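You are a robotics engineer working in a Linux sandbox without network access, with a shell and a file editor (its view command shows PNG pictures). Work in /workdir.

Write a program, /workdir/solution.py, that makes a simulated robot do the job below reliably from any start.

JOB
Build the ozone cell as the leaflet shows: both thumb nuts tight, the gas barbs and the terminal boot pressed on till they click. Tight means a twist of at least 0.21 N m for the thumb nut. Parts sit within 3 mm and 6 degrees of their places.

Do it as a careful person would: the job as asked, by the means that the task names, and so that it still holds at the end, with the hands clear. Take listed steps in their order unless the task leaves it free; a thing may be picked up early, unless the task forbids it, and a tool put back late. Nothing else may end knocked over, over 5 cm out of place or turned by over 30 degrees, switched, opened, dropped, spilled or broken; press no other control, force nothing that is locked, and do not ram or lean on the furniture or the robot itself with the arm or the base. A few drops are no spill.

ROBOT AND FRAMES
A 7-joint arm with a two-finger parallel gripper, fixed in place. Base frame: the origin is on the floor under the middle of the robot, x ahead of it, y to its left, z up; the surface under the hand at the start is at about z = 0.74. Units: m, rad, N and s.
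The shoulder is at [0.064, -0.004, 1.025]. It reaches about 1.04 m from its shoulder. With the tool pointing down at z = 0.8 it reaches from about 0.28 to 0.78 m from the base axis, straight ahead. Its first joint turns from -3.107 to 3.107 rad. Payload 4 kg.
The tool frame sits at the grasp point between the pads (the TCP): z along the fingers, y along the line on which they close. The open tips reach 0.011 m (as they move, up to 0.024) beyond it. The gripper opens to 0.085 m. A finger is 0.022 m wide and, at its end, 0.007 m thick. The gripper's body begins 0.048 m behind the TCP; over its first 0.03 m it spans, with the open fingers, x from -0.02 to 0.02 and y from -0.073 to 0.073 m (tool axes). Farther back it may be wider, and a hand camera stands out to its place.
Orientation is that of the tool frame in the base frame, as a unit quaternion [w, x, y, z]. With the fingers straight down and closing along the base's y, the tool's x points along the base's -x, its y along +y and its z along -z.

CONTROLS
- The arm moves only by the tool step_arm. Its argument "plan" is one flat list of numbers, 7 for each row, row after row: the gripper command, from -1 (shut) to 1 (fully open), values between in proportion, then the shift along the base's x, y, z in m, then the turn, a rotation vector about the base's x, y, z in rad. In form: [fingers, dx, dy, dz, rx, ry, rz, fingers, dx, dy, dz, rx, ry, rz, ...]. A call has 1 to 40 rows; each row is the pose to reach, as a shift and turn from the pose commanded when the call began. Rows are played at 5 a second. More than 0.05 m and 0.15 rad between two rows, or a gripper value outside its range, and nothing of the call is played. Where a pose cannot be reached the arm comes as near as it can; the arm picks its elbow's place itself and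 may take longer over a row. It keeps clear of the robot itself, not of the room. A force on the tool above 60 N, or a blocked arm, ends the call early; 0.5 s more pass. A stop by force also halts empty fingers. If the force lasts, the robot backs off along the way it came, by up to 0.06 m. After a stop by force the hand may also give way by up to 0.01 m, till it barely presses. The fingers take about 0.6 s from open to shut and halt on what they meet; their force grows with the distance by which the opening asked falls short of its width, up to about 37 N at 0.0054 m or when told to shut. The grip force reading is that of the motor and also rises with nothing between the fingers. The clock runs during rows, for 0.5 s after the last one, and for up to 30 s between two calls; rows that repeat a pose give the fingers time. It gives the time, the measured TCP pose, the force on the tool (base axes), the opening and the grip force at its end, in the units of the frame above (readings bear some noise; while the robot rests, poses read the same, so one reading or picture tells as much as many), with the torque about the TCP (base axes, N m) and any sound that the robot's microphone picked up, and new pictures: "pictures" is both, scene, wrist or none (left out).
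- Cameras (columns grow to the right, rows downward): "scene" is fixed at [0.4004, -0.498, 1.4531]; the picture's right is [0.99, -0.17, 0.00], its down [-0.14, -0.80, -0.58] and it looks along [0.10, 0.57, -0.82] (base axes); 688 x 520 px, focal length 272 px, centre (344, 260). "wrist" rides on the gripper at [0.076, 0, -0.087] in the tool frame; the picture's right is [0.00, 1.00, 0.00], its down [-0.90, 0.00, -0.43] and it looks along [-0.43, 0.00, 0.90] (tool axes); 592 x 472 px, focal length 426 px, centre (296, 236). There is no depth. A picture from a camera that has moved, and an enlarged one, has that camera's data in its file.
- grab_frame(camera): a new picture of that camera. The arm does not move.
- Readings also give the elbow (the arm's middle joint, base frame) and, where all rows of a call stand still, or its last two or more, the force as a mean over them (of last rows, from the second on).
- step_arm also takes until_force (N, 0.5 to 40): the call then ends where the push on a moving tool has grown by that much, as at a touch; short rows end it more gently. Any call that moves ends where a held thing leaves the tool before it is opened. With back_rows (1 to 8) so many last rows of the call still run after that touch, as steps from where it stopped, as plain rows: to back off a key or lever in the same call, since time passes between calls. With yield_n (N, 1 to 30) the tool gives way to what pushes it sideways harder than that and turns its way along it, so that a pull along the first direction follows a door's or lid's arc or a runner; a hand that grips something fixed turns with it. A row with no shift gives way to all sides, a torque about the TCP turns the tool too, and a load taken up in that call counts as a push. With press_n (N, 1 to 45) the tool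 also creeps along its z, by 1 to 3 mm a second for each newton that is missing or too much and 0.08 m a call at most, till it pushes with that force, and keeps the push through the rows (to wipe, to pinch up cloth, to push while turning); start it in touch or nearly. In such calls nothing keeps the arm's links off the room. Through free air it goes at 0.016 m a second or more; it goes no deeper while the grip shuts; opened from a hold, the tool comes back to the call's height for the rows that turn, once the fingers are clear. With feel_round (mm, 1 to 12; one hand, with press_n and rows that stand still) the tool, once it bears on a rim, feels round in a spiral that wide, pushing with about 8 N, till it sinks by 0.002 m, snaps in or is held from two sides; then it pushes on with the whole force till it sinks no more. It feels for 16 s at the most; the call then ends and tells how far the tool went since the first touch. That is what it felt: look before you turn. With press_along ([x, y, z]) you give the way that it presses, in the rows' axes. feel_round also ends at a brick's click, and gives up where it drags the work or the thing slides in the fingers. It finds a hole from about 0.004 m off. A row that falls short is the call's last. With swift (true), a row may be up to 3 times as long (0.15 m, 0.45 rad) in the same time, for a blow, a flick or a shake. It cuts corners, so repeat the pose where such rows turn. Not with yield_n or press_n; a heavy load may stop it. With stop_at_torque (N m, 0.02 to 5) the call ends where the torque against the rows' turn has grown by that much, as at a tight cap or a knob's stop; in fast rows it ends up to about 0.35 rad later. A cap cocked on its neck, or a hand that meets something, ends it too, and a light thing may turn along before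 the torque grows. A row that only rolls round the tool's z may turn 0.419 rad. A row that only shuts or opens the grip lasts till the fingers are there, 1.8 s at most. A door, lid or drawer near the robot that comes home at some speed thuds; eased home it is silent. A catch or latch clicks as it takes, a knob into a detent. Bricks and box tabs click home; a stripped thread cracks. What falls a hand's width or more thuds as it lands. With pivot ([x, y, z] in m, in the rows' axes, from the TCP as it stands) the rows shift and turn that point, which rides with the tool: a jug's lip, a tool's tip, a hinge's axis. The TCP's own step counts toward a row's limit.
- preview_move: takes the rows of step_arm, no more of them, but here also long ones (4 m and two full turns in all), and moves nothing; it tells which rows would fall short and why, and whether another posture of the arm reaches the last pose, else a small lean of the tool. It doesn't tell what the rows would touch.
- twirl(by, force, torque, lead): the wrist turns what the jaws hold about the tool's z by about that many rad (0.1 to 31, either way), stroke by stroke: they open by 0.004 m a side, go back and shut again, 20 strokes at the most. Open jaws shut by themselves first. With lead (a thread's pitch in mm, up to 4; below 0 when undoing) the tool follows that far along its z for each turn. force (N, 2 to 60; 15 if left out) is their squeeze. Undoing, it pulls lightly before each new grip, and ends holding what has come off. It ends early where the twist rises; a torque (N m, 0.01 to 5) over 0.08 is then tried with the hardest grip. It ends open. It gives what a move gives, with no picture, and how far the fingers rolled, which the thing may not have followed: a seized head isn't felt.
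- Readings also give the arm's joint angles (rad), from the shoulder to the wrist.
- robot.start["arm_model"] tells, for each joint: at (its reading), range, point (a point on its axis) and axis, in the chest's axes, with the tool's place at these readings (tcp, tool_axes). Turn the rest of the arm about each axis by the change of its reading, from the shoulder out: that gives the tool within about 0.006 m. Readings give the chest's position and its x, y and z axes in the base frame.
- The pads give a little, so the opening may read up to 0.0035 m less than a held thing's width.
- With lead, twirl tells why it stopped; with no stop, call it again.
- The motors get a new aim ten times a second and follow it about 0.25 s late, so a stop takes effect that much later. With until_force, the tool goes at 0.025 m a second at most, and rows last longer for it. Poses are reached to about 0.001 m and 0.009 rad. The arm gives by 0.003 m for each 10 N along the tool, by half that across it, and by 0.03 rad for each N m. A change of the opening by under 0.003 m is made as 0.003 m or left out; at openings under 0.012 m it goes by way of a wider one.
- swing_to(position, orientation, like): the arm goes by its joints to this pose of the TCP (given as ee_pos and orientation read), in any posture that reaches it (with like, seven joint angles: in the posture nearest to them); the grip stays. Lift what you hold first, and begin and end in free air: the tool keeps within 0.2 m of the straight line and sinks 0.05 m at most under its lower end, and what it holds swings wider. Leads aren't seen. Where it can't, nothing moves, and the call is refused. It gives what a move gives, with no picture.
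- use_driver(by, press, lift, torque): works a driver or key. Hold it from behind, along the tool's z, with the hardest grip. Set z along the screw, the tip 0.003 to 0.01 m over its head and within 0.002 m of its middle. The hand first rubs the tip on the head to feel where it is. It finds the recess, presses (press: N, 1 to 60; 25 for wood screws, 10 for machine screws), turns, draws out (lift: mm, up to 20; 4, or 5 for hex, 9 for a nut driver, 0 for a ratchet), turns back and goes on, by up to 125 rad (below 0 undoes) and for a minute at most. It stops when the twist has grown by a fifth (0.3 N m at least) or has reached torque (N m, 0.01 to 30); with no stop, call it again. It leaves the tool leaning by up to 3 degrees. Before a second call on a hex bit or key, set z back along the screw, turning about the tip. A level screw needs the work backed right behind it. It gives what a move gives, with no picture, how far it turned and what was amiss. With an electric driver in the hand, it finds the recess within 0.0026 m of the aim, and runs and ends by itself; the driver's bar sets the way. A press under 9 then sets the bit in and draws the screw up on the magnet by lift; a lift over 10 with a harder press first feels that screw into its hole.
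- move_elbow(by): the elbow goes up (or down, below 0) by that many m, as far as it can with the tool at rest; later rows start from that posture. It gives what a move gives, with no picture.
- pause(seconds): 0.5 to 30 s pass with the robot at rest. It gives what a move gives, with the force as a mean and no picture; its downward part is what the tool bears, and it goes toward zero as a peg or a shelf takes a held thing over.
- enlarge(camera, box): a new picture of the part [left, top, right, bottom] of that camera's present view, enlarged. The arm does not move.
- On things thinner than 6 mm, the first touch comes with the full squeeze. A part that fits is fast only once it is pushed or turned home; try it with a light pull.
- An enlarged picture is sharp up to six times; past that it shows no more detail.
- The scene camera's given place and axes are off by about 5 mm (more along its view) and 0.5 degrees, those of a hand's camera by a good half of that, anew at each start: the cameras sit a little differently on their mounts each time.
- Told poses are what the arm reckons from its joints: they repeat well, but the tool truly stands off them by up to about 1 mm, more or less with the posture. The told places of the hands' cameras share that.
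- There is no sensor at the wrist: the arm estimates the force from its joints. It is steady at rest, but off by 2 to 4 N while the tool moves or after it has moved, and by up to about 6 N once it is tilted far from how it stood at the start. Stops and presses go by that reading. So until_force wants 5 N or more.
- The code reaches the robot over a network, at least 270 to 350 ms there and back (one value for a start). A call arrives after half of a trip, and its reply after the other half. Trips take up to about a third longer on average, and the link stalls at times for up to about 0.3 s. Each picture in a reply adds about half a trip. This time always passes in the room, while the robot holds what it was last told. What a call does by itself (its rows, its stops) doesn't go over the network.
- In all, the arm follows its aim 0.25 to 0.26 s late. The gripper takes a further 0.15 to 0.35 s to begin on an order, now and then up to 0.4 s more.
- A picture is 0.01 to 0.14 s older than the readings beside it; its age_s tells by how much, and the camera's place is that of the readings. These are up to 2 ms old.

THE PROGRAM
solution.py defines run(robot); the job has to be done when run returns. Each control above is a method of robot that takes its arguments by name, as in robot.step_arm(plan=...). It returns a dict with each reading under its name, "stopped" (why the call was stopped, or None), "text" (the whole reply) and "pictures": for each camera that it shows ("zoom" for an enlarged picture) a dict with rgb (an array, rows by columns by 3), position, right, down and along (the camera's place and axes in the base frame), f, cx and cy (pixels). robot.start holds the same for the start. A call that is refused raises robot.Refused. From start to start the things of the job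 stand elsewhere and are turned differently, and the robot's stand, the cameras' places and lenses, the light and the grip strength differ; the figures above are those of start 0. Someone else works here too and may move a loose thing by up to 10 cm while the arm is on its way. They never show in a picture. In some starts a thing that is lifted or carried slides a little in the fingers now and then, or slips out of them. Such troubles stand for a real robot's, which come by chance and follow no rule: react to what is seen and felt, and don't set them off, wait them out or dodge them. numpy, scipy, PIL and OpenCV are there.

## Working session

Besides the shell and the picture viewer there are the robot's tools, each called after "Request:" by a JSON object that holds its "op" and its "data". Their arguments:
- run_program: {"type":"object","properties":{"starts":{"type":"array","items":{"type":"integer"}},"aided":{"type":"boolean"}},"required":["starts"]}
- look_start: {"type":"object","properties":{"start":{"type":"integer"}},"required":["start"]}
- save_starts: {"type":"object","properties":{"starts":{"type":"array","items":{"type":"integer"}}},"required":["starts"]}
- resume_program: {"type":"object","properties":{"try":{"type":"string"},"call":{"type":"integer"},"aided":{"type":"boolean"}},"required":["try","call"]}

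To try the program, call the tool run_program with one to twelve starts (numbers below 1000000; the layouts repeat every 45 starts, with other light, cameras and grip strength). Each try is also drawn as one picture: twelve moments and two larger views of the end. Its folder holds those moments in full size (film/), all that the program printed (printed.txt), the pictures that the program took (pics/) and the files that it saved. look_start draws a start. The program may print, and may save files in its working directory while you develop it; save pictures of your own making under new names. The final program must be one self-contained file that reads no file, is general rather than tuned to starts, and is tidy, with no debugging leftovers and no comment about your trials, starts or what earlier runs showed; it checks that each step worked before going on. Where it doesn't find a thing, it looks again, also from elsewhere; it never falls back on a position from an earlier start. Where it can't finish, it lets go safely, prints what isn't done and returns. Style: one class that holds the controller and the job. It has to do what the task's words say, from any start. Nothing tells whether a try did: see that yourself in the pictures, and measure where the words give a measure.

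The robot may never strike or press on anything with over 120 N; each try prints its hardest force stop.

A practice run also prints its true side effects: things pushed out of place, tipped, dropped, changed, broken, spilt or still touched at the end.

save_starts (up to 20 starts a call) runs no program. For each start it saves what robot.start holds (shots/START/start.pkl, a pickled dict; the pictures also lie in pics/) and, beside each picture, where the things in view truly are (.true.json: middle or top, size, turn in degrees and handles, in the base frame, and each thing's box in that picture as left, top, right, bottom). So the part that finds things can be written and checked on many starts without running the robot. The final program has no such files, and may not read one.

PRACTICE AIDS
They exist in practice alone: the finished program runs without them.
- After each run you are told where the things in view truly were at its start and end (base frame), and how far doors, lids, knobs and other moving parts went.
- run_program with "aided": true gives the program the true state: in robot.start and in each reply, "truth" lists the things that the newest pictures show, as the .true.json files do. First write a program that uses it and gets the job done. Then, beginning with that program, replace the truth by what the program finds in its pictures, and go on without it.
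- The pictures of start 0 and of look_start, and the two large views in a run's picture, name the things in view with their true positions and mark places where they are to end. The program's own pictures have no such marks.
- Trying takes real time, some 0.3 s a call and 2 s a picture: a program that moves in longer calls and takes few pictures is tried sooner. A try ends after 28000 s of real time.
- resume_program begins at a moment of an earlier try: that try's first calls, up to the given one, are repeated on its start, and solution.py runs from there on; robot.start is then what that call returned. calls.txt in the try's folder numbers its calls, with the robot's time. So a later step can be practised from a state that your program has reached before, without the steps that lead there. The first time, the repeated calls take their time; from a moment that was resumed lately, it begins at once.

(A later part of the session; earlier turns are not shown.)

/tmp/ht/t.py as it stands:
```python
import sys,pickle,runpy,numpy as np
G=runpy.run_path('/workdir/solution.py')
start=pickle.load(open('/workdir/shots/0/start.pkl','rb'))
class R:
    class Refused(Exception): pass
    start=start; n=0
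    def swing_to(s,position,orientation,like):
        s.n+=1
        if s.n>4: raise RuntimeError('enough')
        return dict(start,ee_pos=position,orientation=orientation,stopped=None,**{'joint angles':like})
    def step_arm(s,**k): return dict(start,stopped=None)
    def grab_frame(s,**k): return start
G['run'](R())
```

```bash
cd /workdir && cat src/85_set.py; cat dev/h0.py dev/t1.py; cat build.sh
```

```text
    # ------------------------------------------------------------------ setting a part into the cell

    def seat(self, step):
        """The pose at which a step's part belongs, going by the part that guides it."""
        if step.guide == 'base':
            return self.cell @ step.place
        guide = next(one for one in self.built if one.kind == step.guide)
        mouth = np.array([*step.place[:2, 3], step.bite - TABLE])
        offset = carry(guide.place @ np.linalg.inv(guide.meant), mouth) - mouth
        return self.cell @ pose((*offset[:2], 0)) @ step.place

    def see_held(self, view):
        """Corrects the held part's pose in the hand; returns whether the view leaves no doubt about it."""
        model, axes = SHAPES[self.held.kind], self.tool[:3, :3]
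        squashed = self.tool @ np.diag([1, min(1.0, self.width / 0.034) if self.held.kind == 'seal' else 1, 1, 1])
        expected = squashed @ self.held.pose
        where, support = self.fit([view], model, expected, (0.0003, 0.0004, 0.0002, 0.003, 0.004, 0.004), axes, reach=5)
        slid, better = self.seek(view, model, expected, (0.003, 0.0004, 0.003, 0.01, 0.12, 0.01), axes)
        where = np.linalg.inv(squashed) @ (slid if better > support + 0.15 else where)
        if max(support, better) > 0.35:
            self.held.pose = pose(where[:3, 3], turn_between(np.eye(4), where))
        return max(support, better) > 0.35

    def see_base(self, view, screens):
        """Corrects the pose of the base, going by it and the parts fixed to it; returns whether it is about there."""
        model = joined([one for one in self.built if one.kind in FIXED])
        screens = screens + [(SHAPES[one.kind], self.cell @ one.place) for one in self.built if one.kind not in FIXED]
        spread = np.array([0.0006, 0.0006, 0.0004, 0.001, 0.001, 0.003])
        fits = [self.fit([view], model, self.cell, spread, screens=screens, reach=3)]
        if fits[0][1] < 0.7:
            fits.append(self.seek(view, model, self.cell, spread * (3.5, 3.5, 1.2, 1.5, 1.5, 2.5), screens=screens))
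        where, support = fits[-1] if fits[-1][1] > fits[0][1] + 0.05 else fits[0]
        if support > 0.45:
            self.cell = where
        return support > 0.45

    def see_guide(self, view, step):
        """Corrects the place of the part that guides a step's part."""
        for guide in self.built[1:]:
            if guide.kind == step.guide:
                others = [(SHAPES[one.kind], self.cell @ one.place) for one in self.built if one is not guide]
                spread = (0.0005, 0.0005, 0.0002, 0.004, 0.004, 0.003)
                where, _ = self.fit([view], SHAPES[guide.kind], self.cell @ guide.place, spread,
                                    screens=others + self.load(), reach=3)
                guide.place = np.linalg.inv(self.cell) @ where

    def aligned(self, step):
        """The held part's goal, turned as little as may be from how it hangs now."""
        seat = self.seat(step)
        turn = seat[:3, :3].T @ (self.tool @ self.held.pose)[:3, :3]
        angle = np.arctan2(turn[1, 0] - turn[0, 1], turn[0, 0] + turn[1, 1])
        return seat @ spin(np.round(angle / np.pi) * np.pi if step.kind in ('head', 'fan') else angle)

    def foot(self):
        """The height of the held part's foot."""
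        return (self.tool @ self.held.pose)[2, 3]

    def insert(self, step, goal):
        """Carries the held part to the cell and enters it; returns its goal, or None once the hand is empty again."""
        lost = False
        for attempt in range(5):
            hover = self.hover_over(goal @ np.linalg.inv(self.held.pose), step)
            self.travel(hover)
            if not self.holds():
                break
            view = self.look()
            if not self.see_held(view):
                break
            lost = not self.see_base(view, self.load()) and not lost
            if lost:
                self.find_cell()
            elif angle_between(self.tool @ self.held.pose, self.aligned(step)) < 0.1:
                self.see_guide(view, step)
                goal = self.enter(step, self.aligned(step), NUDGES[:13 if attempt else 7])
                if goal is not None:
                    return goal
                self.move(level_with(self.aim, hover))
            effort, goal = self.placing(self.held, step, self.obstacles())
            if effort == np.inf:
                break
        if self.holds():
            self.park(self.held.rest, step)
        else:
            self.recover()
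        return None

    def enter(self, step, goal, nudges):
        """Brings the held part down until it has entered its seat or has slipped out over it.

        Returns the goal that let it in, or None."""
        tool, tight = goal @ np.linalg.inv(self.held.pose), step.kind == 'seal'
        to_bite = step.bite - goal[2, 3]
        self.move(level_with(tool, self.aim), lifted(tool, step.clear + 0.006 - goal[2, 3]), stride=0.02)
        if tight and self.holds() and not self.move(lifted(tool, to_bite + 0.003), until_force=5):
            self.move(self.aim, grip=0)
        for along, across in nudges:
            nudge = pose(along * np.cross(tool[:3, 1], (0, 0, 1)) + across * tool[:3, 1])
            tried = nudge @ tool
            if along or across:
                self.move(lifted(level_with(tried, self.tool), 0.003))
            if self.holds():
                self.move(lifted(tried, to_bite - (0.02 if tight else 0.008)), until_force=18 if tight else 5)
            if not self.holds() or self.foot() < step.bite - (0.002 if tight else 0.004):
                self.cell = nudge @ self.cell
                return nudge @ goal
        return None

    def push(self, tool, force):
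        """Pushes down to a little beyond a pose, till something clicks or bears a force; then eases off."""
        clicks = self.clicks
        self.move(tool, until_force=float(np.clip(force - self.reply['ft_force'][2], 5, 30)))
        for _ in range(40):
            if self.clicks > clicks or self.reply['ft_force'][2] > force - 2 or self.tool[2, 3] < tool[2, 3] - 0.004:
                break
            self.move(lifted(self.aim, -0.004))
        self.move(level_with(self.aim, self.tool))

    def bring_home(self, step, tool):
        """Takes a part that has entered its seat as far as the grip is good for, and lets go of it."""
        if self.holds() and step.kind in (*RINGS, 'nut'):
            self.move(self.release_pose(tool, step), until_force=PARTS[step.kind].push)
        elif self.holds() and step.kind != 'seal':
            self.push(tool, PARTS[step.kind].push)
        self.let_go(PARTS[step.kind].width)

    def rise(self, step, place, tool):
        """Backs off and looks how far above its place in the cell a part sits; None where it isn't to be seen there."""
        hover, spread = self.hover_over(tool, step), (0.0008, 0.0008, 0.002, 0.01, 0.01, 0.004)
        self.move(level_with(self.aim, hover), grip=PARTS[step.kind].width + PLAY)
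        for spot in (hover, pose((hover - tool)[:3, 3] * (1, 1, 0) + (0, 0, 0.04)) @ hover):
            self.travel(spot)
            view = self.look()
            self.see_base(view, [(SHAPES[step.kind], self.cell @ place)])
            goal, screens = self.cell @ place, self.assembly()
            fits = [self.fit([view], SHAPES[step.kind], lifted(goal, height), spread, screens=screens, reach=3)
                    for height in np.arange(0, step.clear - step.height, 0.004)]
            where, support = max(fits, key=second)
            if support > 0.4:
                return where[2, 3] - goal[2, 3]
        return None

    def tamp(self, step, tool, start, end, force):
        """Presses a part down with the fingertips on its top, between two heights above a pose.

        Returns the height at which it bears the force, or None where nothing stops the fingers."""
        opening, hover = PARTS[step.kind].tamp, self.hover_over(tool, step)
        self.travel(hover, opening + PLAY)
        self.move(level_with(tool, hover))
        if self.move(lifted(tool, max(start, end) + 0.008), until_force=8):
            self.move(lifted(self.aim, 0.004))
        self.move(self.aim, grip=opening)
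        self.push(lifted(tool, end), force)
        height = self.tool[2, 3] - tool[2, 3]
        self.move(lifted(self.aim, 0.004))
        self.move(self.aim, grip=opening + PLAY)
        self.move(level_with(self.aim, hover))
        return height if height > end - 0.003 else None

    def tighten(self, goal):
        """Screws a nut that sits on its stud down till the twist is as wanted; returns False where the nut is gone."""
        width = PARTS['nut'].width
        place = (*goal[:2, 3], NUT_GRIP_HEIGHT + tip_reach(width))
        self.travel(lifted(hand_pose(place, polar(place)[1], 0), 0.025), width + PLAY)
        for squeeze in (15, 15, 15, 25, 25, 25, 30, 30):
            grip = hand_pose(place, np.arctan2(*self.tool[1::-1, 0]), 0)
            self.move(lifted(grip, max(0.0, self.aim[2, 3] - grip[2, 3])), grip=width + PLAY)
            if self.move(grip, until_force=8):
                break
            self.note(self.robot.twirl(by=31.0, force=squeeze, lead=THREAD_PITCH, torque=NUT_TORQUE))
            self.aim, stop = self.tool, self.reply['stopped'] or ''
            if 'torque' in stop or 'nothing' in stop:
                self.move(self.aim, grip=width + PLAY)
                self.move(lifted(self.aim, 0.04))
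                return 'torque' in stop
        self.move(lifted(self.aim, 0.04), grip=width + PLAY)
        raise RuntimeError('the nut does not get tight')

    def secure(self, step, goal):
        """Brings a part that has entered its seat home and checks it, by sight or else by touch.

        Returns the part's place in the cell, or None where it isn't there."""
        handling, clicks = PARTS[step.kind], self.clicks
        tool, place = goal @ np.linalg.inv(self.held.pose), np.linalg.inv(self.cell) @ goal
        self.bring_home(step, tool)
        if step.kind == 'nut' and (self.rise(step, place, tool) is None or not self.tighten(self.cell @ place)):
            return None
        pressed = self.clicks > clicks if step.kind in CLICKING else step.kind != 'seal'
        for attempt in range(4):
            rise = self.rise(step, place, tool)
            if pressed and rise is not None and rise < handling.leeway:
                return place
            start = step.clear - step.height if rise is None else rise
            tool, end = self.tamping(step, self.cell @ place, start)
            height = self.tamp(step, tool, start, end, min(handling.push + 6 * attempt, 54))
            if height is None and rise is None:
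                return None
            # Where the hand has no room to take the first seal all the way down, the tube does that.
            if (height is not None and height < 0.0028) or (end > 0 and step is STEPS[0]):
                return place
            pressed = True
        raise RuntimeError(f'the {step.kind} does not go home')

    def install(self, step):
        """Sets a step's part into the cell, and fetches it again whenever it is lost on the way."""
        for _ in range(8):
            goal = self.insert(step, self.fetch(step))
            if goal is None:
                continue
            place = self.secure(step, goal)
            if place is not None:
                self.built.append(SimpleNamespace(kind=step.kind, place=place, meant=place))
                return
            self.find_cell()
            self.search(step.kind)
        raise RuntimeError(f'the {step.kind} does not go into its place')

    # ------------------------------------------------------------------ the job

    def withdraw(self):
        """Leaves the hand empty, open and clear of the work."""
        if self.held and self.holds():
            self.move(lifted(self.aim, max(0.0, TABLE + 0.175 - self.foot())))
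            self.park(self.held.rest)
        self.held = None
        self.look_down(0.45, polar(self.tool[:3, 3])[1], 1.3)

    def work(self):
        """Builds the cell step by step, and tells how far it got."""
        try:
            self.survey()
            for step in STEPS:
                self.install(step)
            print('The cell is built: both nuts are tight, and the boot, the barbs and the fan are home.')
        except (RuntimeError, self.robot.Refused) as trouble:
            left = ', '.join(step.kind for step in STEPS[max(0, len(self.built) - 1):])
            print(f'The cell is not finished, as {trouble}. Not done: {left}.')
        try:
            self.withdraw()
        except (RuntimeError, self.robot.Refused) as trouble:
            print(f'The hand could not withdraw, as {trouble}.')


def run(robot):
    OzoneCell(robot).work()


# ---- dev harness
import pickle, time, os
np.set_printoptions(precision=2, suppress=True, linewidth=170)
LOG=open('log.txt','w')
import builtins
def log(*a): builtins.print(*a,file=LOG,flush=True)
def six(T): return np.r_[T[:3,3]*1000,np.degrees(Rotation.from_matrix(T[:3,:3]).as_rotvec())]
def brief(x):
    if isinstance(x,np.ndarray) and x.shape==(4,4): return 'T'+str((x[:3,3]*1000).round(1))
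    if isinstance(x,SimpleNamespace):
        if hasattr(x,'effort'): return f'plan({x.effort:.2f}'+(f' rest={x.rest} lean={np.degrees(np.arccos(-x.tool[2,2].clip(-1,1))):.0f})' if hasattr(x,'tool') else ')')
        if hasattr(x,'stand'): return f'{x.kind}/{x.rest[0]}{(x.stand[:2,3]*1000).round(0)}s{x.score:.2f}'
        if hasattr(x,'kind'): return x.kind
        return 'model' if hasattr(x,'cones') else 'view'
    if isinstance(x,list) and x and isinstance(x[0],tuple): return f'[{len(x)}]'
    if isinstance(x,(list,tuple)): return '('+' '.join(brief(i) for i in x)+')'
    if isinstance(x,(float,np.floating)): return f'{x:.3g}'
    return str(x)
class Spy:
    def __init__(s,r): s.r=r; s.start=r.start; s.Refused=r.Refused; s.n=0; s.quiet=False; s.states={}; s.last={}
    def __getattr__(s,name):
        def f(**k):
            s.n+=1
            try: r=getattr(s.r,name)(**k)
            except s.Refused as e: log(f'   #{s.n} {name} REFUSED',e,np.round(k.get('like',0),2)); raise
            if r.get('truth'): s.last=r
            if name in('grab_frame','enlarge'): log(f'   #{s.n} {name}'); return r
            if s.quiet: return r
            extra={a:b for a,b in r.items() if not a.startswith('stop') and a not in('truth','text','pictures','stopped','clock','ee_pos','orientation','ft_force','moment','gripper_width','grip_force','joint angles','elbow','chest position','chest axes','arm_model',"joints allow a turn about the tool's z of",'mean force')}
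            log(f'   #{s.n} {name}',f"{len(k['plan'])//7}r" if 'plan' in k else '',{a:b for a,b in k.items() if a not in('plan','position','orientation','like')} or '','t',r.get('clock'),(np.array(r['ee_pos'])*1000),'F',np.round(r.get('mean force',r['ft_force'])),'w',r['gripper_width'],r['grip_force'],(r['stopped'] or '').replace('the force on the tool changed by as much as was asked; the commanded pose now lies on','FORCE;'+' '*99)[:110].strip(),extra or '',(np.array(r['joint angles']),np.round(k['like'],2)) if 'like' in k and abs(np.array(r['joint angles'])-k['like']).max()>0.2 else '')
            return r
        return f
def trace(name,show_args=True):
    g=getattr(OzoneCell,name)
    def f(self,*a,**k):
        t=time.process_time(); r=g(self,*a,**k); log(name,brief(a) if show_args else '','->',brief(r),f'{time.process_time()-t:.1f}s'); return r
    setattr(OzoneCell,name,f)
for n in ('plan','confirm','take','park','search','see_held','see_base','enter','insert','push','rise','tighten','install','find_cell','tamp','tamping','scan','secure','recover','rake'): trace(n)
trace('observe',False)
_fit=OzoneCell.fit
def fit(self,views,model,where,*a,**k):
    T,s=_fit(self,views,model,where,*a,**k)
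    import sys
    who=sys._getframe(1).f_code.co_name
    if who in ('see_held','see_base','see_guide','calibrate'):
        log('      fit',[n for n in SHAPES if SHAPES[n] is model],'d',np.r_[(carry(T,model.middle)-carry(where,model.middle))*1000,np.degrees(turn_between(where,T))],round(s,2))
    return T,s
OzoneCell.fit=fit
STATE=('mirages','astray','snags','drift','on_hand','mount','aim','grip','things','built','cell','held','clutter','inland','clicks')
def save(c,tag):
    pickle.dump({k:getattr(c,k) for k in STATE},open(f'state_{tag}.pkl','wb')); log('== saved',tag,'at call',c.robot.n)
def restore(robot,path):
    c=OzoneCell.__new__(OzoneCell); c.robot=Spy(robot); c.mirages=[]; c.astray=set(); c.snags=np.zeros((0,3)); c.__dict__.update(pickle.load(open(path,'rb')))
    c.note(robot.start if 'ee_pos' in robot.start else robot.pause(seconds=0.5)); return c

_seek=OzoneCell.seek
def seek(self,view,model,where,*a,**k):
    T,s=_seek(self,view,model,where,*a,**k); log('      seek',[n for n in SHAPES if SHAPES[n] is model],'d',np.r_[self.tool[:3,:3].T@(carry(T,model.middle)-carry(where,model.middle))*1000,np.degrees(self.tool[:3,:3].T@turn_between(where,T))],round(s,2)); return T,s
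OzoneCell.seek=seek
_look=OzoneCell.look
def look(self):
    v=_look(self); self.robot.states[self.robot.n]={k:pickle.dumps(getattr(self,k)) for k in STATE+('tool','width') if k not in ('clutter','inland')}; return v
OzoneCell.look=look
_install=OzoneCell.install
def install(self,step):
    k=[i for i,s in enumerate(STEPS) if s is step][0]; log('==== step',k,step.kind); save(self,f'step{k}'); return _install(self,step)
OzoneCell.install=install
def print(*a): log('PRINT',*a); builtins.print(*a)
def guarded(c,f):
    import traceback
    try: f()
    except Exception as e: log(traceback.format_exc()); print('FAILED',repr(e))
    pickle.dump(c.robot.states,open('looks.pkl','wb'))

def run(robot):
    c=OzoneCell(Spy(robot)); guarded(c,c.work)
#!/bin/bash
cd /workdir; cat src/*.py > cell.py; cp cell.py solution.py
if [ -n "$1" ]; then cat "$@" >> solution.py; fi
python3 -m py_compile solution.py
```

```bash
cd /workdir && ./build.sh dev/h0.py dev/t1.py && cd /tmp/ht && python3 t.py 2>&1 | tail -3; cd /workdir; cat dev/sum.py; nproc
```

```text
The cell is not finished, as enough. Not done: seal, tube, disc, spacer, disc, spacer, disc, spacer, disc, spacer, disc, seal, head, nut, nut, boot, barb, barb, fan.
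The hand could not withdraw, as enough.
"sum.py run : one line per step"
import sys,glob,re
for d in sorted(glob.glob(f'/workdir/runs/{sys.argv[1]}*')):
    print('#####',d.split('/')[-1]); out=''
    L=open(d+'/log.txt').readlines()
    for prev,l in zip(['']+L,L):
        if l.startswith('==== step'): print(out); out=l[10:].strip()+':'
        elif m:=re.match(r"      fit \['(\w+)'\] d .* (\S+)$",l): out+=f' {m[1][:2]}{m[2][1:]}' if out else ''
        elif m:=re.match(r"      seek \['(\w+)'\] d (.*) (\S+)$",l): out+=f' S{m[3][1:]}' if prev.startswith('      fit') else ''
        elif m:=re.match(r'plan .*lean=(\d+)',l): lean=('' if 'rest=None' in l else 'P')+m[1]
        elif l.startswith('take'): out+=f' L{lean}'+(' TAKEFAIL' if '-> False' in l else '')
        elif l.startswith('confirm') and '-> None' in l: out+=' UNCONF'
        elif l.startswith('enter') and '-> None' in l: out+=' NOENTER'
        elif l.startswith(('search','find_cell','recover','park')): out+=' '+l.split()[0].upper()
        elif l.startswith('tamp '): x=l.split('-> ')[1].split()[0]; out+=' TAMP='+(x if x=='None' else f'{float(x)*1000:.1f}')
        elif l.startswith('scan'): out+=' scan'+('!' if '-> ()' not in l else '')
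        elif l.startswith('rise'): x=l.split('-> ')[1].split()[0]; out+=' rise='+(x if x=='None' else f'{float(x)*1000:.1f}')
        elif l.startswith('secure') and '-> None' in l: out+=' NOTTHERE'
        elif l.startswith('PRINT'): out+='\n'+l.strip()
        elif 'twirl' in l: out+=' tw'+re.search(r"rolled': (-?\d+)",l)[1]+('!' if 'twist' in l else '')
        elif 'REFUSED' in l: out+=' ref'
        elif "'until_force': 5}" in l or "'until_force': 30}" in l: out+=' .'
        if 'left the tool' in l: out+=' SLIP'
        elif 'stopped' in l and 'FORCE;' not in l and 'twirl' not in l: out+=' STOP['+l.split('stopped')[1][:50].strip()+']'
        if m:=re.search(r"'heard': '([^']*)'",l): out+=f' <{m[1]}>'
        if 'Error' in l and not l.startswith(' '): out+=' '+l.strip()
    print(out)
2
```

Request:
{"op": "run_program", "data": {"starts": [20,21,22,23,24,25,26,27,28,29,30,31], "aided": false}}

```text
start 20: the program ran to its end; ended at 1306 s after 504 calls; force stops 0; side effects: none; picture: runs/033_start20/film.png
truly, at the start (base frame, m): cell base middle [0.541, 0.113, 0.819], turned -92.0 degrees; tube seal middle [0.653, 0.188, 0.744], turned -114.0 degrees; tube seal middle [0.751, 0.233, 0.744], turned 58.0 degrees; ceramic tube middle [0.674, 0.112, 0.782], turned -2.0 degrees; cooling disc middle [0.645, 0.619, 0.745], turned -52.0 degrees; cell spacer middle [0.346, 0.293, 0.744], turned 19.0 degrees; cooling disc middle [0.424, 0.201, 0.745], turned -81.0 degrees; cell spacer middle [0.551, 0.338, 0.744], turned 131.0 degrees; cooling disc middle [0.644, 0.396, 0.745], turned 2.0 degrees; cell spacer middle [0.443, 0.297, 0.744], turned -118.0 degrees; cooling disc middle [0.438, 0.507, 0.745], turned -69.0 degrees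; cell spacer middle [0.608, 0.276, 0.744], turned 175.0 degrees; cooling disc middle [0.578, 0.527, 0.745], turned 71.0 degrees; cell head middle [0.449, -0.127, 0.75], turned 74.0 degrees; cell fan middle [0.357, -0.293, 0.77], turned -90.0 degrees; thumb nut middle [0.564, -0.049, 0.747], turned -132.0 degrees
truly, at the end (base frame, m): cell base middle [0.541, 0.113, 0.819], turned -92.0 degrees; cooling disc middle [0.526, 0.113, 0.845], turned -9.0 degrees; cooling disc middle [0.526, 0.113, 0.774], turned -77.0 degrees; cooling disc middle [0.526, 0.113, 0.792], turned 1.0 degrees; cooling disc middle [0.527, 0.113, 0.809], turned -76.0 degrees; cooling disc middle [0.526, 0.113, 0.827], turned 68.0 degrees; cell head middle [0.527, 0.114, 0.872], turned 88.0 degrees; cell fan middle [0.587, 0.112, 0.791], turned -92.0 degrees; thumb nut middle [0.524, 0.046, 0.884], turned -117.0 degrees; gas barb middle [0.526, 0.081, 0.891], turned -48.0 degrees; thumb nut middle [0.528, 0.181, 0.884], turned 15.0 degrees; gas barb middle [0.528, 0.147, 0.891], turned 152.0 degrees; terminal boot middle [0.526, 0.113, 0.892], turned -122.0 degrees
The cell is built: both nuts are tight, and the boot, the barbs and the fan are home.

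start 21: the program ran to its end; ended at 621 s after 324 calls; force stops 0; side effects: none; picture: runs/033_start21/film.png
truly, at the start (base frame, m): cell base middle [0.612, -0.132, 0.819], turned -89.0 degrees; tube seal middle [0.67, 0.09, 0.744], turned -135.0 degrees; tube seal middle [0.58, 0.31, 0.744], turned -64.0 degrees; ceramic tube middle [0.375, -0.211, 0.782], turned -153.0 degrees; cooling disc middle [0.408, 0.204, 0.745], turned -75.0 degrees; cell spacer middle [0.601, 0.2, 0.744], turned -5.0 degrees; cooling disc middle [0.379, 0.054, 0.745], turned 150.0 degrees; cell spacer middle [0.384, -0.062, 0.744], turned 115.0 degrees; cooling disc middle [0.635, 0.391, 0.745], turned 76.0 degrees; cell spacer middle [0.718, 0.023, 0.744], turned 106.0 degrees; cooling disc middle [0.392, 0.315, 0.745], turned 120.0 degrees; cell spacer middle [0.737, 0.325, 0.744], turned -166.0 degrees; cooling disc middle [0.536, 0.058, 0.745], turned 86.0 degrees; cell head middle [0.716, -0.443, 0.75], turned -86.0 degrees; cell fan middle [0.377, -0.488, 0.77], turned -64.0 degrees; thumb nut middle [0.455, -0.392, 0.747], turned -123.0 degrees
truly, at the end (base frame, m): cell base middle [0.612, -0.132, 0.819], turned -89.0 degrees; tube seal middle [0.598, -0.132, 0.857], turned -49.0 degrees; cooling disc middle [0.597, -0.132, 0.792], turned -72.0 degrees; cooling disc middle [0.596, -0.133, 0.809], turned 150.0 degrees; cooling disc middle [0.598, -0.132, 0.845], turned 76.0 degrees; cooling disc middle [0.596, -0.133, 0.827], turned 121.0 degrees; cooling disc middle [0.597, -0.132, 0.774], turned 77.0 degrees; cell head middle [0.519, 0.143, 0.75], turned -163.0 degrees; cell fan middle [0.377, -0.488, 0.77], turned -64.0 degrees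; thumb nut middle [0.455, -0.392, 0.747], turned -123.0 degrees; gas barb middle [0.728, -0.261, 0.748], turned -94.0 degrees; thumb nut middle [0.401, -0.417, 0.747], turned -10.0 degrees; gas barb middle [0.43, -0.489, 0.748], turned -76.0 degrees; terminal boot middle [0.471, -0.15, 0.75], turned -79.0 degrees
The cell is not finished, as the base of the cell is not to be seen. Not done: head, nut, nut, boot, barb, barb, fan.

start 22: the program ran to its end; ended at 1291 s after 485 calls; force stops 0; side effects: none; picture: runs/033_start22/film.png
truly, at the start (base frame, m): cell base middle [0.554, 0.148, 0.819], turned -167.0 degrees; tube seal middle [0.437, 0.303, 0.744], turned 138.0 degrees; tube seal middle [0.439, -0.076, 0.744], turned -2.0 degrees; ceramic tube middle [0.783, -0.133, 0.782], turned 43.0 degrees; cooling disc middle [0.633, 0.496, 0.745], turned -62.0 degrees; cell spacer middle [0.726, 0.349, 0.744], turned 173.0 degrees; cooling disc middle [0.452, 0.508, 0.745], turned 164.0 degrees; cell spacer middle [0.74, 0.21, 0.744], turned 18.0 degrees; cooling disc middle [0.641, 0.38, 0.745], turned 19.0 degrees; cell spacer middle [0.686, 0.276, 0.744], turned 9.0 degrees; cooling disc middle [0.665, 0.604, 0.745], turned 100.0 degrees; cell spacer middle [0.537, 0.385, 0.744], turned 57.0 degrees; cooling disc middle [0.574, 0.279, 0.745], turned 174.0 degrees; cell head middle [0.512, -0.18, 0.75], turned 18.0 degrees; cell fan middle [0.658, -0.302, 0.77], turned -100.0 degrees; thumb nut middle [0.574, -0.037, 0.747], turned 134.0 degrees
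truly, at the end (base frame, m): cell base middle [0.554, 0.149, 0.819], turned -167.0 degrees; cooling disc middle [0.551, 0.163, 0.827], turned -79.0 degrees; cooling disc middle [0.55, 0.163, 0.809], turned 162.0 degrees; cooling disc middle [0.549, 0.163, 0.792], turned -3.0 degrees; cooling disc middle [0.551, 0.163, 0.845], turned 53.0 degrees; cell head middle [0.552, 0.163, 0.872], turned 14.0 degrees; cell fan middle [0.565, 0.105, 0.791], turned 13.0 degrees; thumb nut middle [0.617, 0.179, 0.884], turned 119.0 degrees; gas barb middle [0.519, 0.155, 0.891], turned -64.0 degrees; thumb nut middle [0.485, 0.148, 0.884], turned 25.0 degrees; gas barb middle [0.584, 0.171, 0.891], turned -80.0 degrees; terminal boot middle [0.551, 0.163, 0.892], turned -93.0 degrees
The cell is built: both nuts are tight, and the boot, the barbs and the fan are home.

start 23: the program ran to its end; ended at 1333 s after 520 calls; force stops 0; side effects: none; picture: runs/033_start23/film.png
truly, at the start (base frame, m): cell base middle [0.624, -0.067, 0.819], turned 76.0 degrees; tube seal middle [0.433, -0.187, 0.744], turned -134.0 degrees; tube seal middle [0.417, 0.26, 0.744], turned -180.0 degrees; ceramic tube middle [0.498, -0.048, 0.782], turned -11.0 degrees; cooling disc middle [0.551, 0.126, 0.745], turned -96.0 degrees; cell spacer middle [0.721, 0.205, 0.744], turned 16.0 degrees; cooling disc middle [0.616, 0.267, 0.745], turned -110.0 degrees; cell spacer middle [0.438, 0.185, 0.744], turned -7.0 degrees; cooling disc middle [0.653, 0.105, 0.745], turned -155.0 degrees; cell spacer middle [0.482, 0.28, 0.744], turned -140.0 degrees; cooling disc middle [0.535, 0.459, 0.745], turned -149.0 degrees; cell spacer middle [0.749, 0.356, 0.744], turned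 149.0 degrees; cooling disc middle [0.601, 0.375, 0.745], turned 0.0 degrees; cell head middle [0.591, -0.382, 0.75], turned -79.0 degrees; cell fan middle [0.435, -0.414, 0.77], turned -72.0 degrees; thumb nut middle [0.491, -0.211, 0.747], turned 102.0 degrees
truly, at the end (base frame, m): cell base middle [0.624, -0.068, 0.819], turned 76.0 degrees; cooling disc middle [0.638, -0.071, 0.792], turned -90.0 degrees; cooling disc middle [0.638, -0.072, 0.809], turned -110.0 degrees; cooling disc middle [0.638, -0.071, 0.774], turned -148.0 degrees; cooling disc middle [0.638, -0.071, 0.845], turned -178.0 degrees; cooling disc middle [0.638, -0.072, 0.827], turned 2.0 degrees; cell head middle [0.639, -0.072, 0.872], turned 76.0 degrees; cell fan middle [0.58, -0.058, 0.791], turned -104.0 degrees; thumb nut middle [0.622, -0.137, 0.884], turned 1.0 degrees; gas barb middle [0.631, -0.104, 0.891], turned -119.0 degrees; thumb nut middle [0.655, -0.005, 0.884], turned 43.0 degrees; gas barb middle [0.646, -0.04, 0.891], turned 156.0 degrees; terminal boot middle [0.639, -0.071, 0.892], turned 151.0 degrees
The cell is built: both nuts are tight, and the boot, the barbs and the fan are home.

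start 24: the program ran to its end; ended at 1332 s after 523 calls; force stops 0; side effects: none; picture: runs/033_start24/film.png
truly, at the start (base frame, m): cell base middle [0.679, -0.003, 0.819], turned 85.0 degrees; tube seal middle [0.646, 0.245, 0.744], turned 79.0 degrees; tube seal middle [0.665, 0.479, 0.744], turned -97.0 degrees; ceramic tube middle [0.435, -0.266, 0.782], turned -178.0 degrees; cooling disc middle [0.556, 0.237, 0.745], turned 130.0 degrees; cell spacer middle [0.746, 0.249, 0.744], turned -73.0 degrees; cooling disc middle [0.472, 0.083, 0.745], turned 51.0 degrees; cell spacer middle [0.425, 0.389, 0.744], turned -33.0 degrees; cooling disc middle [0.675, 0.338, 0.745], turned 142.0 degrees; cell spacer middle [0.568, 0.354, 0.744], turned 84.0 degrees; cooling disc middle [0.494, 0.574, 0.745], turned -134.0 degrees; cell spacer middle [0.433, 0.284, 0.744], turned -33.0 degrees; cooling disc middle [0.755, 0.49, 0.745], turned 47.0 degrees; cell head middle [0.556, -0.201, 0.75], turned -157.0 degrees; cell fan middle [0.566, -0.397, 0.77], turned -69.0 degrees; gas barb middle [0.627, -0.387, 0.748], turned 65.0 degrees
truly, at the end (base frame, m): cell base middle [0.679, -0.003, 0.819], turned 85.0 degrees; cooling disc middle [0.694, -0.005, 0.774], turned 132.0 degrees; cooling disc middle [0.694, -0.005, 0.809], turned 37.0 degrees; cooling disc middle [0.694, -0.004, 0.792], turned 133.0 degrees; cooling disc middle [0.694, -0.005, 0.845], turned -134.0 degrees; cooling disc middle [0.693, -0.005, 0.827], turned 43.0 degrees; cell head middle [0.694, -0.004, 0.872], turned -95.0 degrees; cell fan middle [0.635, 0.001, 0.791], turned -95.0 degrees; thumb nut middle [0.688, -0.072, 0.884], turned 43.0 degrees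; gas barb middle [0.697, 0.029, 0.891], turned 150.0 degrees; thumb nut middle [0.7, 0.064, 0.884], turned -3.0 degrees; gas barb middle [0.692, -0.037, 0.891], turned -173.0 degrees; terminal boot middle [0.694, -0.004, 0.892], turned 138.0 degrees
The cell is built: both nuts are tight, and the boot, the barbs and the fan are home.

start 25: the program ran to its end; ended at 1268 s after 478 calls; force stops 0; side effects: none; picture: runs/033_start25/film.png
truly, at the start (base frame, m): cell base middle [0.612, 0.007, 0.819], turned -89.0 degrees; tube seal middle [0.443, -0.009, 0.744], turned 76.0 degrees; tube seal middle [0.74, 0.028, 0.744], turned 125.0 degrees; ceramic tube middle [0.429, -0.077, 0.782], turned 113.0 degrees; cooling disc middle [0.635, 0.268, 0.745], turned -115.0 degrees; cell spacer middle [0.5, 0.181, 0.744], turned -82.0 degrees; cooling disc middle [0.627, 0.539, 0.745], turned 88.0 degrees; cell spacer middle [0.588, 0.453, 0.744], turned 90.0 degrees; cooling disc middle [0.865, 0.314, 0.745], turned 115.0 degrees; cell spacer middle [0.437, 0.066, 0.744], turned 142.0 degrees; cooling disc middle [0.505, 0.265, 0.745], turned -115.0 degrees; cell spacer middle [0.632, 0.176, 0.744], turned -134.0 degrees; cooling disc middle [0.474, 0.403, 0.745], turned -137.0 degrees; cell head middle [0.766, -0.14, 0.75], turned -86.0 degrees; cell fan middle [0.476, -0.392, 0.77], turned -109.0 degrees; thumb nut middle [0.422, -0.291, 0.747], turned -102.0 degrees
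truly, at the end (base frame, m): cell base middle [0.612, 0.007, 0.819], turned -89.0 degrees; cooling disc middle [0.598, 0.007, 0.827], turned -172.0 degrees; cooling disc middle [0.598, 0.007, 0.809], turned 138.0 degrees; cooling disc middle [0.598, 0.006, 0.845], turned 11.0 degrees; cooling disc middle [0.598, 0.007, 0.774], turned -111.0 degrees; cooling disc middle [0.597, 0.006, 0.792], turned -139.0 degrees; cell head middle [0.597, 0.006, 0.872], turned 91.0 degrees; cell fan middle [0.658, 0.007, 0.791], turned -89.0 degrees; thumb nut middle [0.596, 0.075, 0.884], turned -38.0 degrees; gas barb middle [0.598, -0.027, 0.891], turned -118.0 degrees; thumb nut middle [0.598, -0.061, 0.884], turned 179.0 degrees; gas barb middle [0.597, 0.039, 0.891], turned 147.0 degrees; terminal boot middle [0.597, 0.007, 0.892], turned 121.0 degrees
The cell is built: both nuts are tight, and the boot, the barbs and the fan are home.

start 26: the program ran to its end; ended at 89 s after 32 calls; force stops 0; side effects: none; picture: runs/033_start26/film.png
truly, at the start (base frame, m): cell base middle [0.582, 0.0, 0.819], turned -90.0 degrees; tube seal middle [0.445, 0.496, 0.744], turned -25.0 degrees; tube seal middle [0.573, 0.31, 0.744], turned -114.0 degrees; ceramic tube middle [0.687, -0.092, 0.782], turned 47.0 degrees; cooling disc middle [0.696, 0.174, 0.745], turned -103.0 degrees; cell spacer middle [0.56, 0.142, 0.744], turned 75.0 degrees; cooling disc middle [0.39, 0.394, 0.745], turned 38.0 degrees; cell spacer middle [0.551, 0.39, 0.744], turned 14.0 degrees; cooling disc middle [0.771, 0.377, 0.745], turned -134.0 degrees; cell spacer middle [0.574, 0.218, 0.744], turned 0.0 degrees; cooling disc middle [0.666, 0.323, 0.745], turned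 26.0 degrees; cell spacer middle [0.717, 0.078, 0.744], turned -133.0 degrees; cooling disc middle [0.697, 0.492, 0.745], turned 120.0 degrees; cell head middle [0.389, 0.015, 0.75], turned 93.0 degrees; cell fan middle [0.453, -0.329, 0.77], turned -118.0 degrees; thumb nut middle [0.411, -0.464, 0.747], turned -30.0 degrees
truly, at the end (base frame, m): cell base middle [0.582, 0.0, 0.819], turned -90.0 degrees; tube seal middle [0.445, 0.496, 0.744], turned -25.0 degrees; tube seal middle [0.573, 0.31, 0.744], turned -114.0 degrees; ceramic tube middle [0.687, -0.092, 0.782], turned 47.0 degrees; cooling disc middle [0.696, 0.174, 0.745], turned -103.0 degrees; cell spacer middle [0.56, 0.142, 0.744], turned 75.0 degrees; cooling disc middle [0.39, 0.394, 0.745], turned 38.0 degrees; cell spacer middle [0.551, 0.39, 0.744], turned 14.0 degrees; cooling disc middle [0.771, 0.377, 0.745], turned -134.0 degrees; cell spacer middle [0.574, 0.218, 0.744], turned 0.0 degrees; cooling disc middle [0.666, 0.323, 0.745], turned 26.0 degrees; cell spacer middle [0.717, 0.078, 0.744], turned -133.0 degrees; cooling disc middle [0.697, 0.492, 0.745], turned 120.0 degrees; cell head middle [0.389, 0.015, 0.75], turned 93.0 degrees; cell fan middle [0.453, -0.329, 0.77], turned -118.0 degrees; thumb nut middle [0.411, -0.464, 0.747], turned -30.0 degrees
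The cell is not finished, as the base of the cell does not look as it should. Not done: seal, tube, disc, spacer, disc, spacer, disc, spacer, disc, spacer, disc, seal, head, nut, nut, boot, barb, barb, fan.

start 27: the program ran to its end; ended at 1281 s after 492 calls; force stops 0; side effects: none; picture: runs/033_start27/film.png
truly, at the start (base frame, m): cell base middle [0.575, 0.052, 0.819], turned -87.0 degrees; tube seal middle [0.558, -0.105, 0.744], turned -150.0 degrees; tube seal middle [0.454, 0.089, 0.744], turned 179.0 degrees; ceramic tube middle [0.704, -0.366, 0.782], turned 71.0 degrees; cooling disc middle [0.709, 0.266, 0.745], turned 167.0 degrees; cell spacer middle [0.68, 0.488, 0.744], turned 151.0 degrees; cooling disc middle [0.292, 0.365, 0.745], turned 27.0 degrees; cell spacer middle [0.434, 0.17, 0.744], turned 13.0 degrees; cooling disc middle [0.331, 0.179, 0.745], turned -173.0 degrees; cell spacer middle [0.493, 0.345, 0.744], turned 35.0 degrees; cooling disc middle [0.377, 0.321, 0.745], turned 3.0 degrees; cell spacer middle [0.6, 0.232, 0.744], turned 81.0 degrees; cooling disc middle [0.621, 0.397, 0.745], turned -80.0 degrees; cell head middle [0.415, -0.108, 0.75], turned -67.0 degrees; cell fan middle [0.414, -0.306, 0.77], turned -117.0 degrees; thumb nut middle [0.312, -0.104, 0.747], turned 145.0 degrees
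truly, at the end (base frame, m): cell base middle [0.575, 0.051, 0.819], turned -87.0 degrees; cooling disc middle [0.56, 0.05, 0.792], turned 165.0 degrees; cooling disc middle [0.56, 0.05, 0.827], turned -1.0 degrees; cooling disc middle [0.56, 0.05, 0.774], turned 168.0 degrees; cooling disc middle [0.56, 0.05, 0.809], turned -14.0 degrees; cooling disc middle [0.56, 0.05, 0.845], turned -77.0 degrees; cell head middle [0.56, 0.05, 0.872], turned 93.0 degrees; cell fan middle [0.621, 0.054, 0.791], turned -87.0 degrees; thumb nut middle [0.556, 0.118, 0.884], turned 149.0 degrees; gas barb middle [0.562, 0.017, 0.891], turned -112.0 degrees; thumb nut middle [0.564, -0.017, 0.884], turned -44.0 degrees; gas barb middle [0.558, 0.083, 0.891], turned 153.0 degrees; terminal boot middle [0.56, 0.051, 0.892], turned -106.0 degrees
The cell is built: both nuts are tight, and the boot, the barbs and the fan are home.

start 28: the program ran to its end; ended at 1215 s after 460 calls; force stops 0; side effects: none; picture: runs/033_start28/film.png
truly, at the start (base frame, m): cell base middle [0.432, 0.103, 0.819], turned 18.0 degrees; tube seal middle [0.494, 0.358, 0.744], turned 132.0 degrees; tube seal middle [0.589, 0.034, 0.744], turned 121.0 degrees; ceramic tube middle [0.658, -0.098, 0.782], turned 49.0 degrees; cooling disc middle [0.309, 0.409, 0.745], turned 69.0 degrees; cell spacer middle [0.677, 0.286, 0.744], turned -172.0 degrees; cooling disc middle [0.564, 0.278, 0.745], turned -106.0 degrees; cell spacer middle [0.322, 0.292, 0.744], turned 78.0 degrees; cooling disc middle [0.612, 0.484, 0.745], turned -97.0 degrees; cell spacer middle [0.542, 0.576, 0.744], turned -34.0 degrees; cooling disc middle [0.407, 0.478, 0.745], turned -5.0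 degrees; cell spacer middle [0.58, 0.188, 0.744], turned 74.0 degrees; cooling disc middle [0.406, 0.329, 0.745], turned -40.0 degrees; cell head middle [0.47, -0.153, 0.75], turned 68.0 degrees; cell fan middle [0.323, -0.267, 0.77], turned -105.0 degrees; thumb nut middle [0.337, -0.163, 0.747], turned 132.0 degrees
truly, at the end (base frame, m): cell base middle [0.432, 0.103, 0.819], turned 17.0 degrees; cooling disc middle [0.436, 0.088, 0.774], turned 62.0 degrees; cooling disc middle [0.435, 0.088, 0.792], turned -110.0 degrees; cooling disc middle [0.435, 0.089, 0.827], turned -113.0 degrees; cooling disc middle [0.435, 0.088, 0.845], turned -18.0 degrees; cooling disc middle [0.435, 0.089, 0.809], turned -37.0 degrees; cell head middle [0.436, 0.09, 0.872], turned 17.0 degrees; cell fan middle [0.417, 0.147, 0.791], turned 18.0 degrees; thumb nut middle [0.371, 0.069, 0.884], turned 120.0 degrees; gas barb middle [0.405, 0.08, 0.891], turned 122.0 degrees; thumb nut middle [0.501, 0.109, 0.884], turned 137.0 degrees; gas barb middle [0.468, 0.1, 0.891], turned 102.0 degrees; terminal boot middle [0.436, 0.089, 0.892], turned 130.0 degrees
The cell is built: both nuts are tight, and the boot, the barbs and the fan are home.

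start 29: the program ran to its end; ended at 1385 s after 546 calls; force stops 0; side effects: none; picture: runs/033_start29/film.png
truly, at the start (base frame, m): cell base middle [0.644, -0.078, 0.819], turned -90.0 degrees; tube seal middle [0.355, 0.367, 0.744], turned 55.0 degrees; tube seal middle [0.38, 0.067, 0.744], turned -154.0 degrees; ceramic tube middle [0.717, -0.252, 0.782], turned -26.0 degrees; cooling disc middle [0.691, 0.402, 0.745], turned 33.0 degrees; cell spacer middle [0.569, 0.275, 0.744], turned -136.0 degrees; cooling disc middle [0.428, 0.321, 0.745], turned 85.0 degrees; cell spacer middle [0.397, 0.002, 0.744], turned -24.0 degrees; cooling disc middle [0.594, 0.06, 0.745], turned 179.0 degrees; cell spacer middle [0.668, 0.248, 0.744], turned 153.0 degrees; cooling disc middle [0.529, 0.181, 0.745], turned -31.0 degrees; cell spacer middle [0.329, 0.131, 0.744], turned -85.0 degrees; cooling disc middle [0.535, 0.478, 0.745], turned 105.0 degrees; cell head middle [0.496, -0.184, 0.75], turned -73.0 degrees; cell fan middle [0.458, -0.443, 0.77], turned -64.0 degrees; thumb nut middle [0.463, 0.019, 0.747], turned 86.0 degrees
truly, at the end (base frame, m): cell base middle [0.644, -0.078, 0.819], turned -90.0 degrees; cooling disc middle [0.629, -0.078, 0.845], turned -29.0 degrees; cooling disc middle [0.63, -0.078, 0.792], turned 21.0 degrees; cooling disc middle [0.629, -0.078, 0.774], turned 1.0 degrees; cooling disc middle [0.629, -0.078, 0.809], turned 85.0 degrees; cooling disc middle [0.63, -0.078, 0.827], turned 114.0 degrees; cell head middle [0.629, -0.078, 0.872], turned -90.0 degrees; cell fan middle [0.69, -0.078, 0.791], turned -90.0 degrees; thumb nut middle [0.63, -0.146, 0.884], turned 56.0 degrees; gas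 barb middle [0.629, -0.045, 0.891], turned 145.0 degrees; thumb nut middle [0.629, -0.01, 0.884], turned -105.0 degrees; gas barb middle [0.629, -0.111, 0.891], turned -179.0 degrees; terminal boot middle [0.629, -0.078, 0.892], turned -153.0 degrees
The cell is built: both nuts are tight, and the boot, the barbs and the fan are home.

start 30: the program ran to its end; ended at 1234 s after 500 calls; force stops 0; side effects: none; picture: runs/033_start30/film.png
truly, at the start (base frame, m): cell base middle [0.61, -0.038, 0.819], turned -81.0 degrees; tube seal middle [0.38, 0.3, 0.744], turned -13.0 degrees; tube seal middle [0.693, 0.106, 0.744], turned -85.0 degrees; ceramic tube middle [0.479, -0.24, 0.782], turned 64.0 degrees; cooling disc middle [0.484, 0.394, 0.745], turned 168.0 degrees; cell spacer middle [0.411, 0.118, 0.744], turned -119.0 degrees; cooling disc middle [0.416, -0.107, 0.745], turned -60.0 degrees; cell spacer middle [0.489, 0.16, 0.744], turned 150.0 degrees; cooling disc middle [0.579, 0.33, 0.745], turned 140.0 degrees; cell spacer middle [0.732, -0.125, 0.744], turned -123.0 degrees; cooling disc middle [0.727, 0.389, 0.745], turned 77.0 degrees; cell spacer middle [0.511, 0.243, 0.744], turned -46.0 degrees; cooling disc middle [0.635, 0.223, 0.745], turned 172.0 degrees; cell head middle [0.39, -0.481, 0.75], turned 123.0 degrees; cell fan middle [0.507, -0.405, 0.77], turned -104.0 degrees; thumb nut middle [0.518, -0.316, 0.747], turned -160.0 degrees
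truly, at the end (base frame, m): cell base middle [0.61, -0.038, 0.819], turned -81.0 degrees; cooling disc middle [0.595, -0.041, 0.792], turned 164.0 degrees; cooling disc middle [0.595, -0.04, 0.774], turned -67.0 degrees; cooling disc middle [0.595, -0.04, 0.827], turned 135.0 degrees; cooling disc middle [0.595, -0.04, 0.845], turned -6.0 degrees; cooling disc middle [0.594, -0.04, 0.809], turned 170.0 degrees; cell head middle [0.595, -0.04, 0.872], turned 99.0 degrees; cell fan middle [0.655, -0.031, 0.791], turned -81.0 degrees; thumb nut middle [0.585, 0.027, 0.884], turned -89.0 degrees; gas barb middle [0.6, -0.073, 0.891], turned 160.0 degrees; thumb nut middle [0.606, -0.108, 0.884], turned 162.0 degrees; gas barb middle [0.59, -0.008, 0.891], turned 97.0 degrees; terminal boot middle [0.595, -0.04, 0.892], turned -156.0 degrees
The cell is built: both nuts are tight, and the boot, the barbs and the fan are home.

start 31: the program ran to its end; ended at 1319 s after 514 calls; force stops 0; side effects: none; picture: runs/033_start31/film.png
truly, at the start (base frame, m): cell base middle [0.607, -0.048, 0.819], turned 38.0 degrees; tube seal middle [0.712, 0.179, 0.744], turned 104.0 degrees; tube seal middle [0.725, -0.229, 0.744], turned 167.0 degrees; ceramic tube middle [0.64, -0.187, 0.782], turned 157.0 degrees; cooling disc middle [0.607, 0.29, 0.745], turned 86.0 degrees; cell spacer middle [0.547, 0.108, 0.744], turned -95.0 degrees; cooling disc middle [0.569, 0.199, 0.745], turned 114.0 degrees; cell spacer middle [0.417, -0.202, 0.744], turned -143.0 degrees; cooling disc middle [0.655, 0.413, 0.745], turned -63.0 degrees; cell spacer middle [0.449, 0.075, 0.744], turned -113.0 degrees; cooling disc middle [0.494, 0.291, 0.745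], turned -124.0 degrees; cell spacer middle [0.444, -0.049, 0.744], turned -52.0 degrees; cooling disc middle [0.723, 0.294, 0.745], turned -172.0 degrees; cell head middle [0.504, -0.378, 0.75], turned 171.0 degrees; cell fan middle [0.47, -0.471, 0.77], turned -94.0 degrees; thumb nut middle [0.418, -0.459, 0.747], turned -103.0 degrees
truly, at the end (base frame, m): cell base middle [0.608, -0.048, 0.819], turned 38.0 degrees; cooling disc middle [0.616, -0.061, 0.774], turned 76.0 degrees; cooling disc middle [0.617, -0.061, 0.827], turned 105.0 degrees; cooling disc middle [0.617, -0.061, 0.845], turned -71.0 degrees; cooling disc middle [0.616, -0.061, 0.792], turned -135.0 degrees; cooling disc middle [0.616, -0.06, 0.809], turned -176.0 degrees; cell head middle [0.616, -0.06, 0.872], turned -142.0 degrees; cell fan middle [0.58, -0.012, 0.791], turned 38.0 degrees; thumb nut middle [0.563, -0.102, 0.884], turned -137.0 degrees; gas barb middle [0.591, -0.081, 0.891], turned 141.0 degrees; thumb nut middle [0.67, -0.018, 0.884], turned -102.0 degrees; gas barb middle [0.642, -0.04, 0.891], turned 142.0 degrees; terminal boot middle [0.617, -0.06, 0.892], turned 115.0 degrees
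The cell is built: both nuts are tight, and the boot, the barbs and the fan are home.
```

```bash
cd /workdir; cp -r src /tmp/src_v2f; cat runs/033_start26/log.txt | cut -c1-200 | tail -50; grep -n "==== step 12" runs/033_start21/log.txt
```

```text
   #1 swing_to   t 9.2 [ 349.7  454.4 1238.9] F [-0. -0. -1.] w 0.0852 0.1   
   #2 grab_frame
   #3 swing_to   t 11.8 [ 483.1  333.4 1238.5] F [ 0. -0.  0.] w 0.0852 0.1   
   #4 grab_frame
   #5 swing_to   t 14.3 [ 568.7  177.1 1238.4] F [-1.  0. -0.] w 0.0852 0.1   
   #6 grab_frame
   #7 swing_to   t 17.0 [ 598.8    1.2 1238.5] F [-1.  0. -0.] w 0.0852 0.0   
   #8 grab_frame
   #9 swing_to   t 19.5 [ 568.6 -175.4 1238.5] F [-1.  0. -0.] w 0.0852 0.0   
   #10 grab_frame
   #11 swing_to   t 22.2 [ 483.8 -332.3 1238. ] F [-1.  0. -1.] w 0.0852 0.2   
   #12 grab_frame
   #13 swing_to   t 24.6 [ 351.8 -452.4 1239.3] F [ 1. -0.  1.] w 0.0852 0.1   
   #14 grab_frame
   #15 swing_to   t 34.8 [562.2   8.2 979.7] F [ 0. -1.  1.] w 0.0852 0.1   
   #16 grab_frame
   #17 swing_to   t 41.0 [562.6   7.4 980.3] F [-0. -2. -1.] w 0.0852 0.0   
   #18 grab_frame
   #19 swing_to   t 47.3 [562.2   7.5 980.2] F [-1. -0. -1.] w 0.0852 0.0   
   #20 grab_frame
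   #21 swing_to   t 53.5 [562.5   7.8 980.4] F [ 1. -1.  1.] w 0.0852 0.0   
   #22 grab_frame
      fit ['base'] d [ 1.27 -0.95  0.01 -0.    0.01  0.11] 0.29
      fit ['base'] d [ 0.44 -0.14  0.01 -0.    0.01 -0.44] 0.39
      fit ['base'] d [-0.07 -0.14  0.   -0.    0.    0.03] 0.39
      fit ['base'] d [-0.22  0.02  0.    0.    0.    0.06] 0.39
   #23 step_arm 1r  t 57.2 [ 564.     6.8 1010.8] F [-0.  1. -1.] w 0.0852 0.2   
   #24 grab_frame
   #25 swing_to   t 63.4 [ 563.6    6.5 1010.2] F [-1. -1. -2.] w 0.0852 0.1   
   #26 grab_frame
   #27 swing_to   t 69.6 [ 563.6    6.6 1010.3] F [-0.  0. -1.] w 0.0852 0.0   
   #28 grab_frame
   #29 swing_to   t 75.8 [ 563.8    6.1 1009.7] F [-0. -1. -1.] w 0.0852 0.1   
   #30 grab_frame
      fit ['base'] d [ 2.   -1.43  0.02 -0.    0.   -0.09] 0.42
      fit ['base'] d [ 0.59 -0.87  0.   -0.    0.01  0.04] 0.42
      fit ['base'] d [-0.05  0.03  0.    0.    0.02  0.02] 0.42
      fit ['base'] d [-0.09  0.06 -0.    0.    0.02  0.04] 0.42
PRINT The cell is not finished, as the base of the cell does not look as it should. Not done: seal, tube, disc, spacer, disc, spacer, disc, spacer, disc, spacer, disc, seal, head, nut, nut, boot, barb
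   #31 swing_to   t 88.4 [ 478.9    6.4 1188.7] F [-2. -0.  0.] w 0.0852 0.0   
   #32 grab_frame
577:==== step 12 head
```

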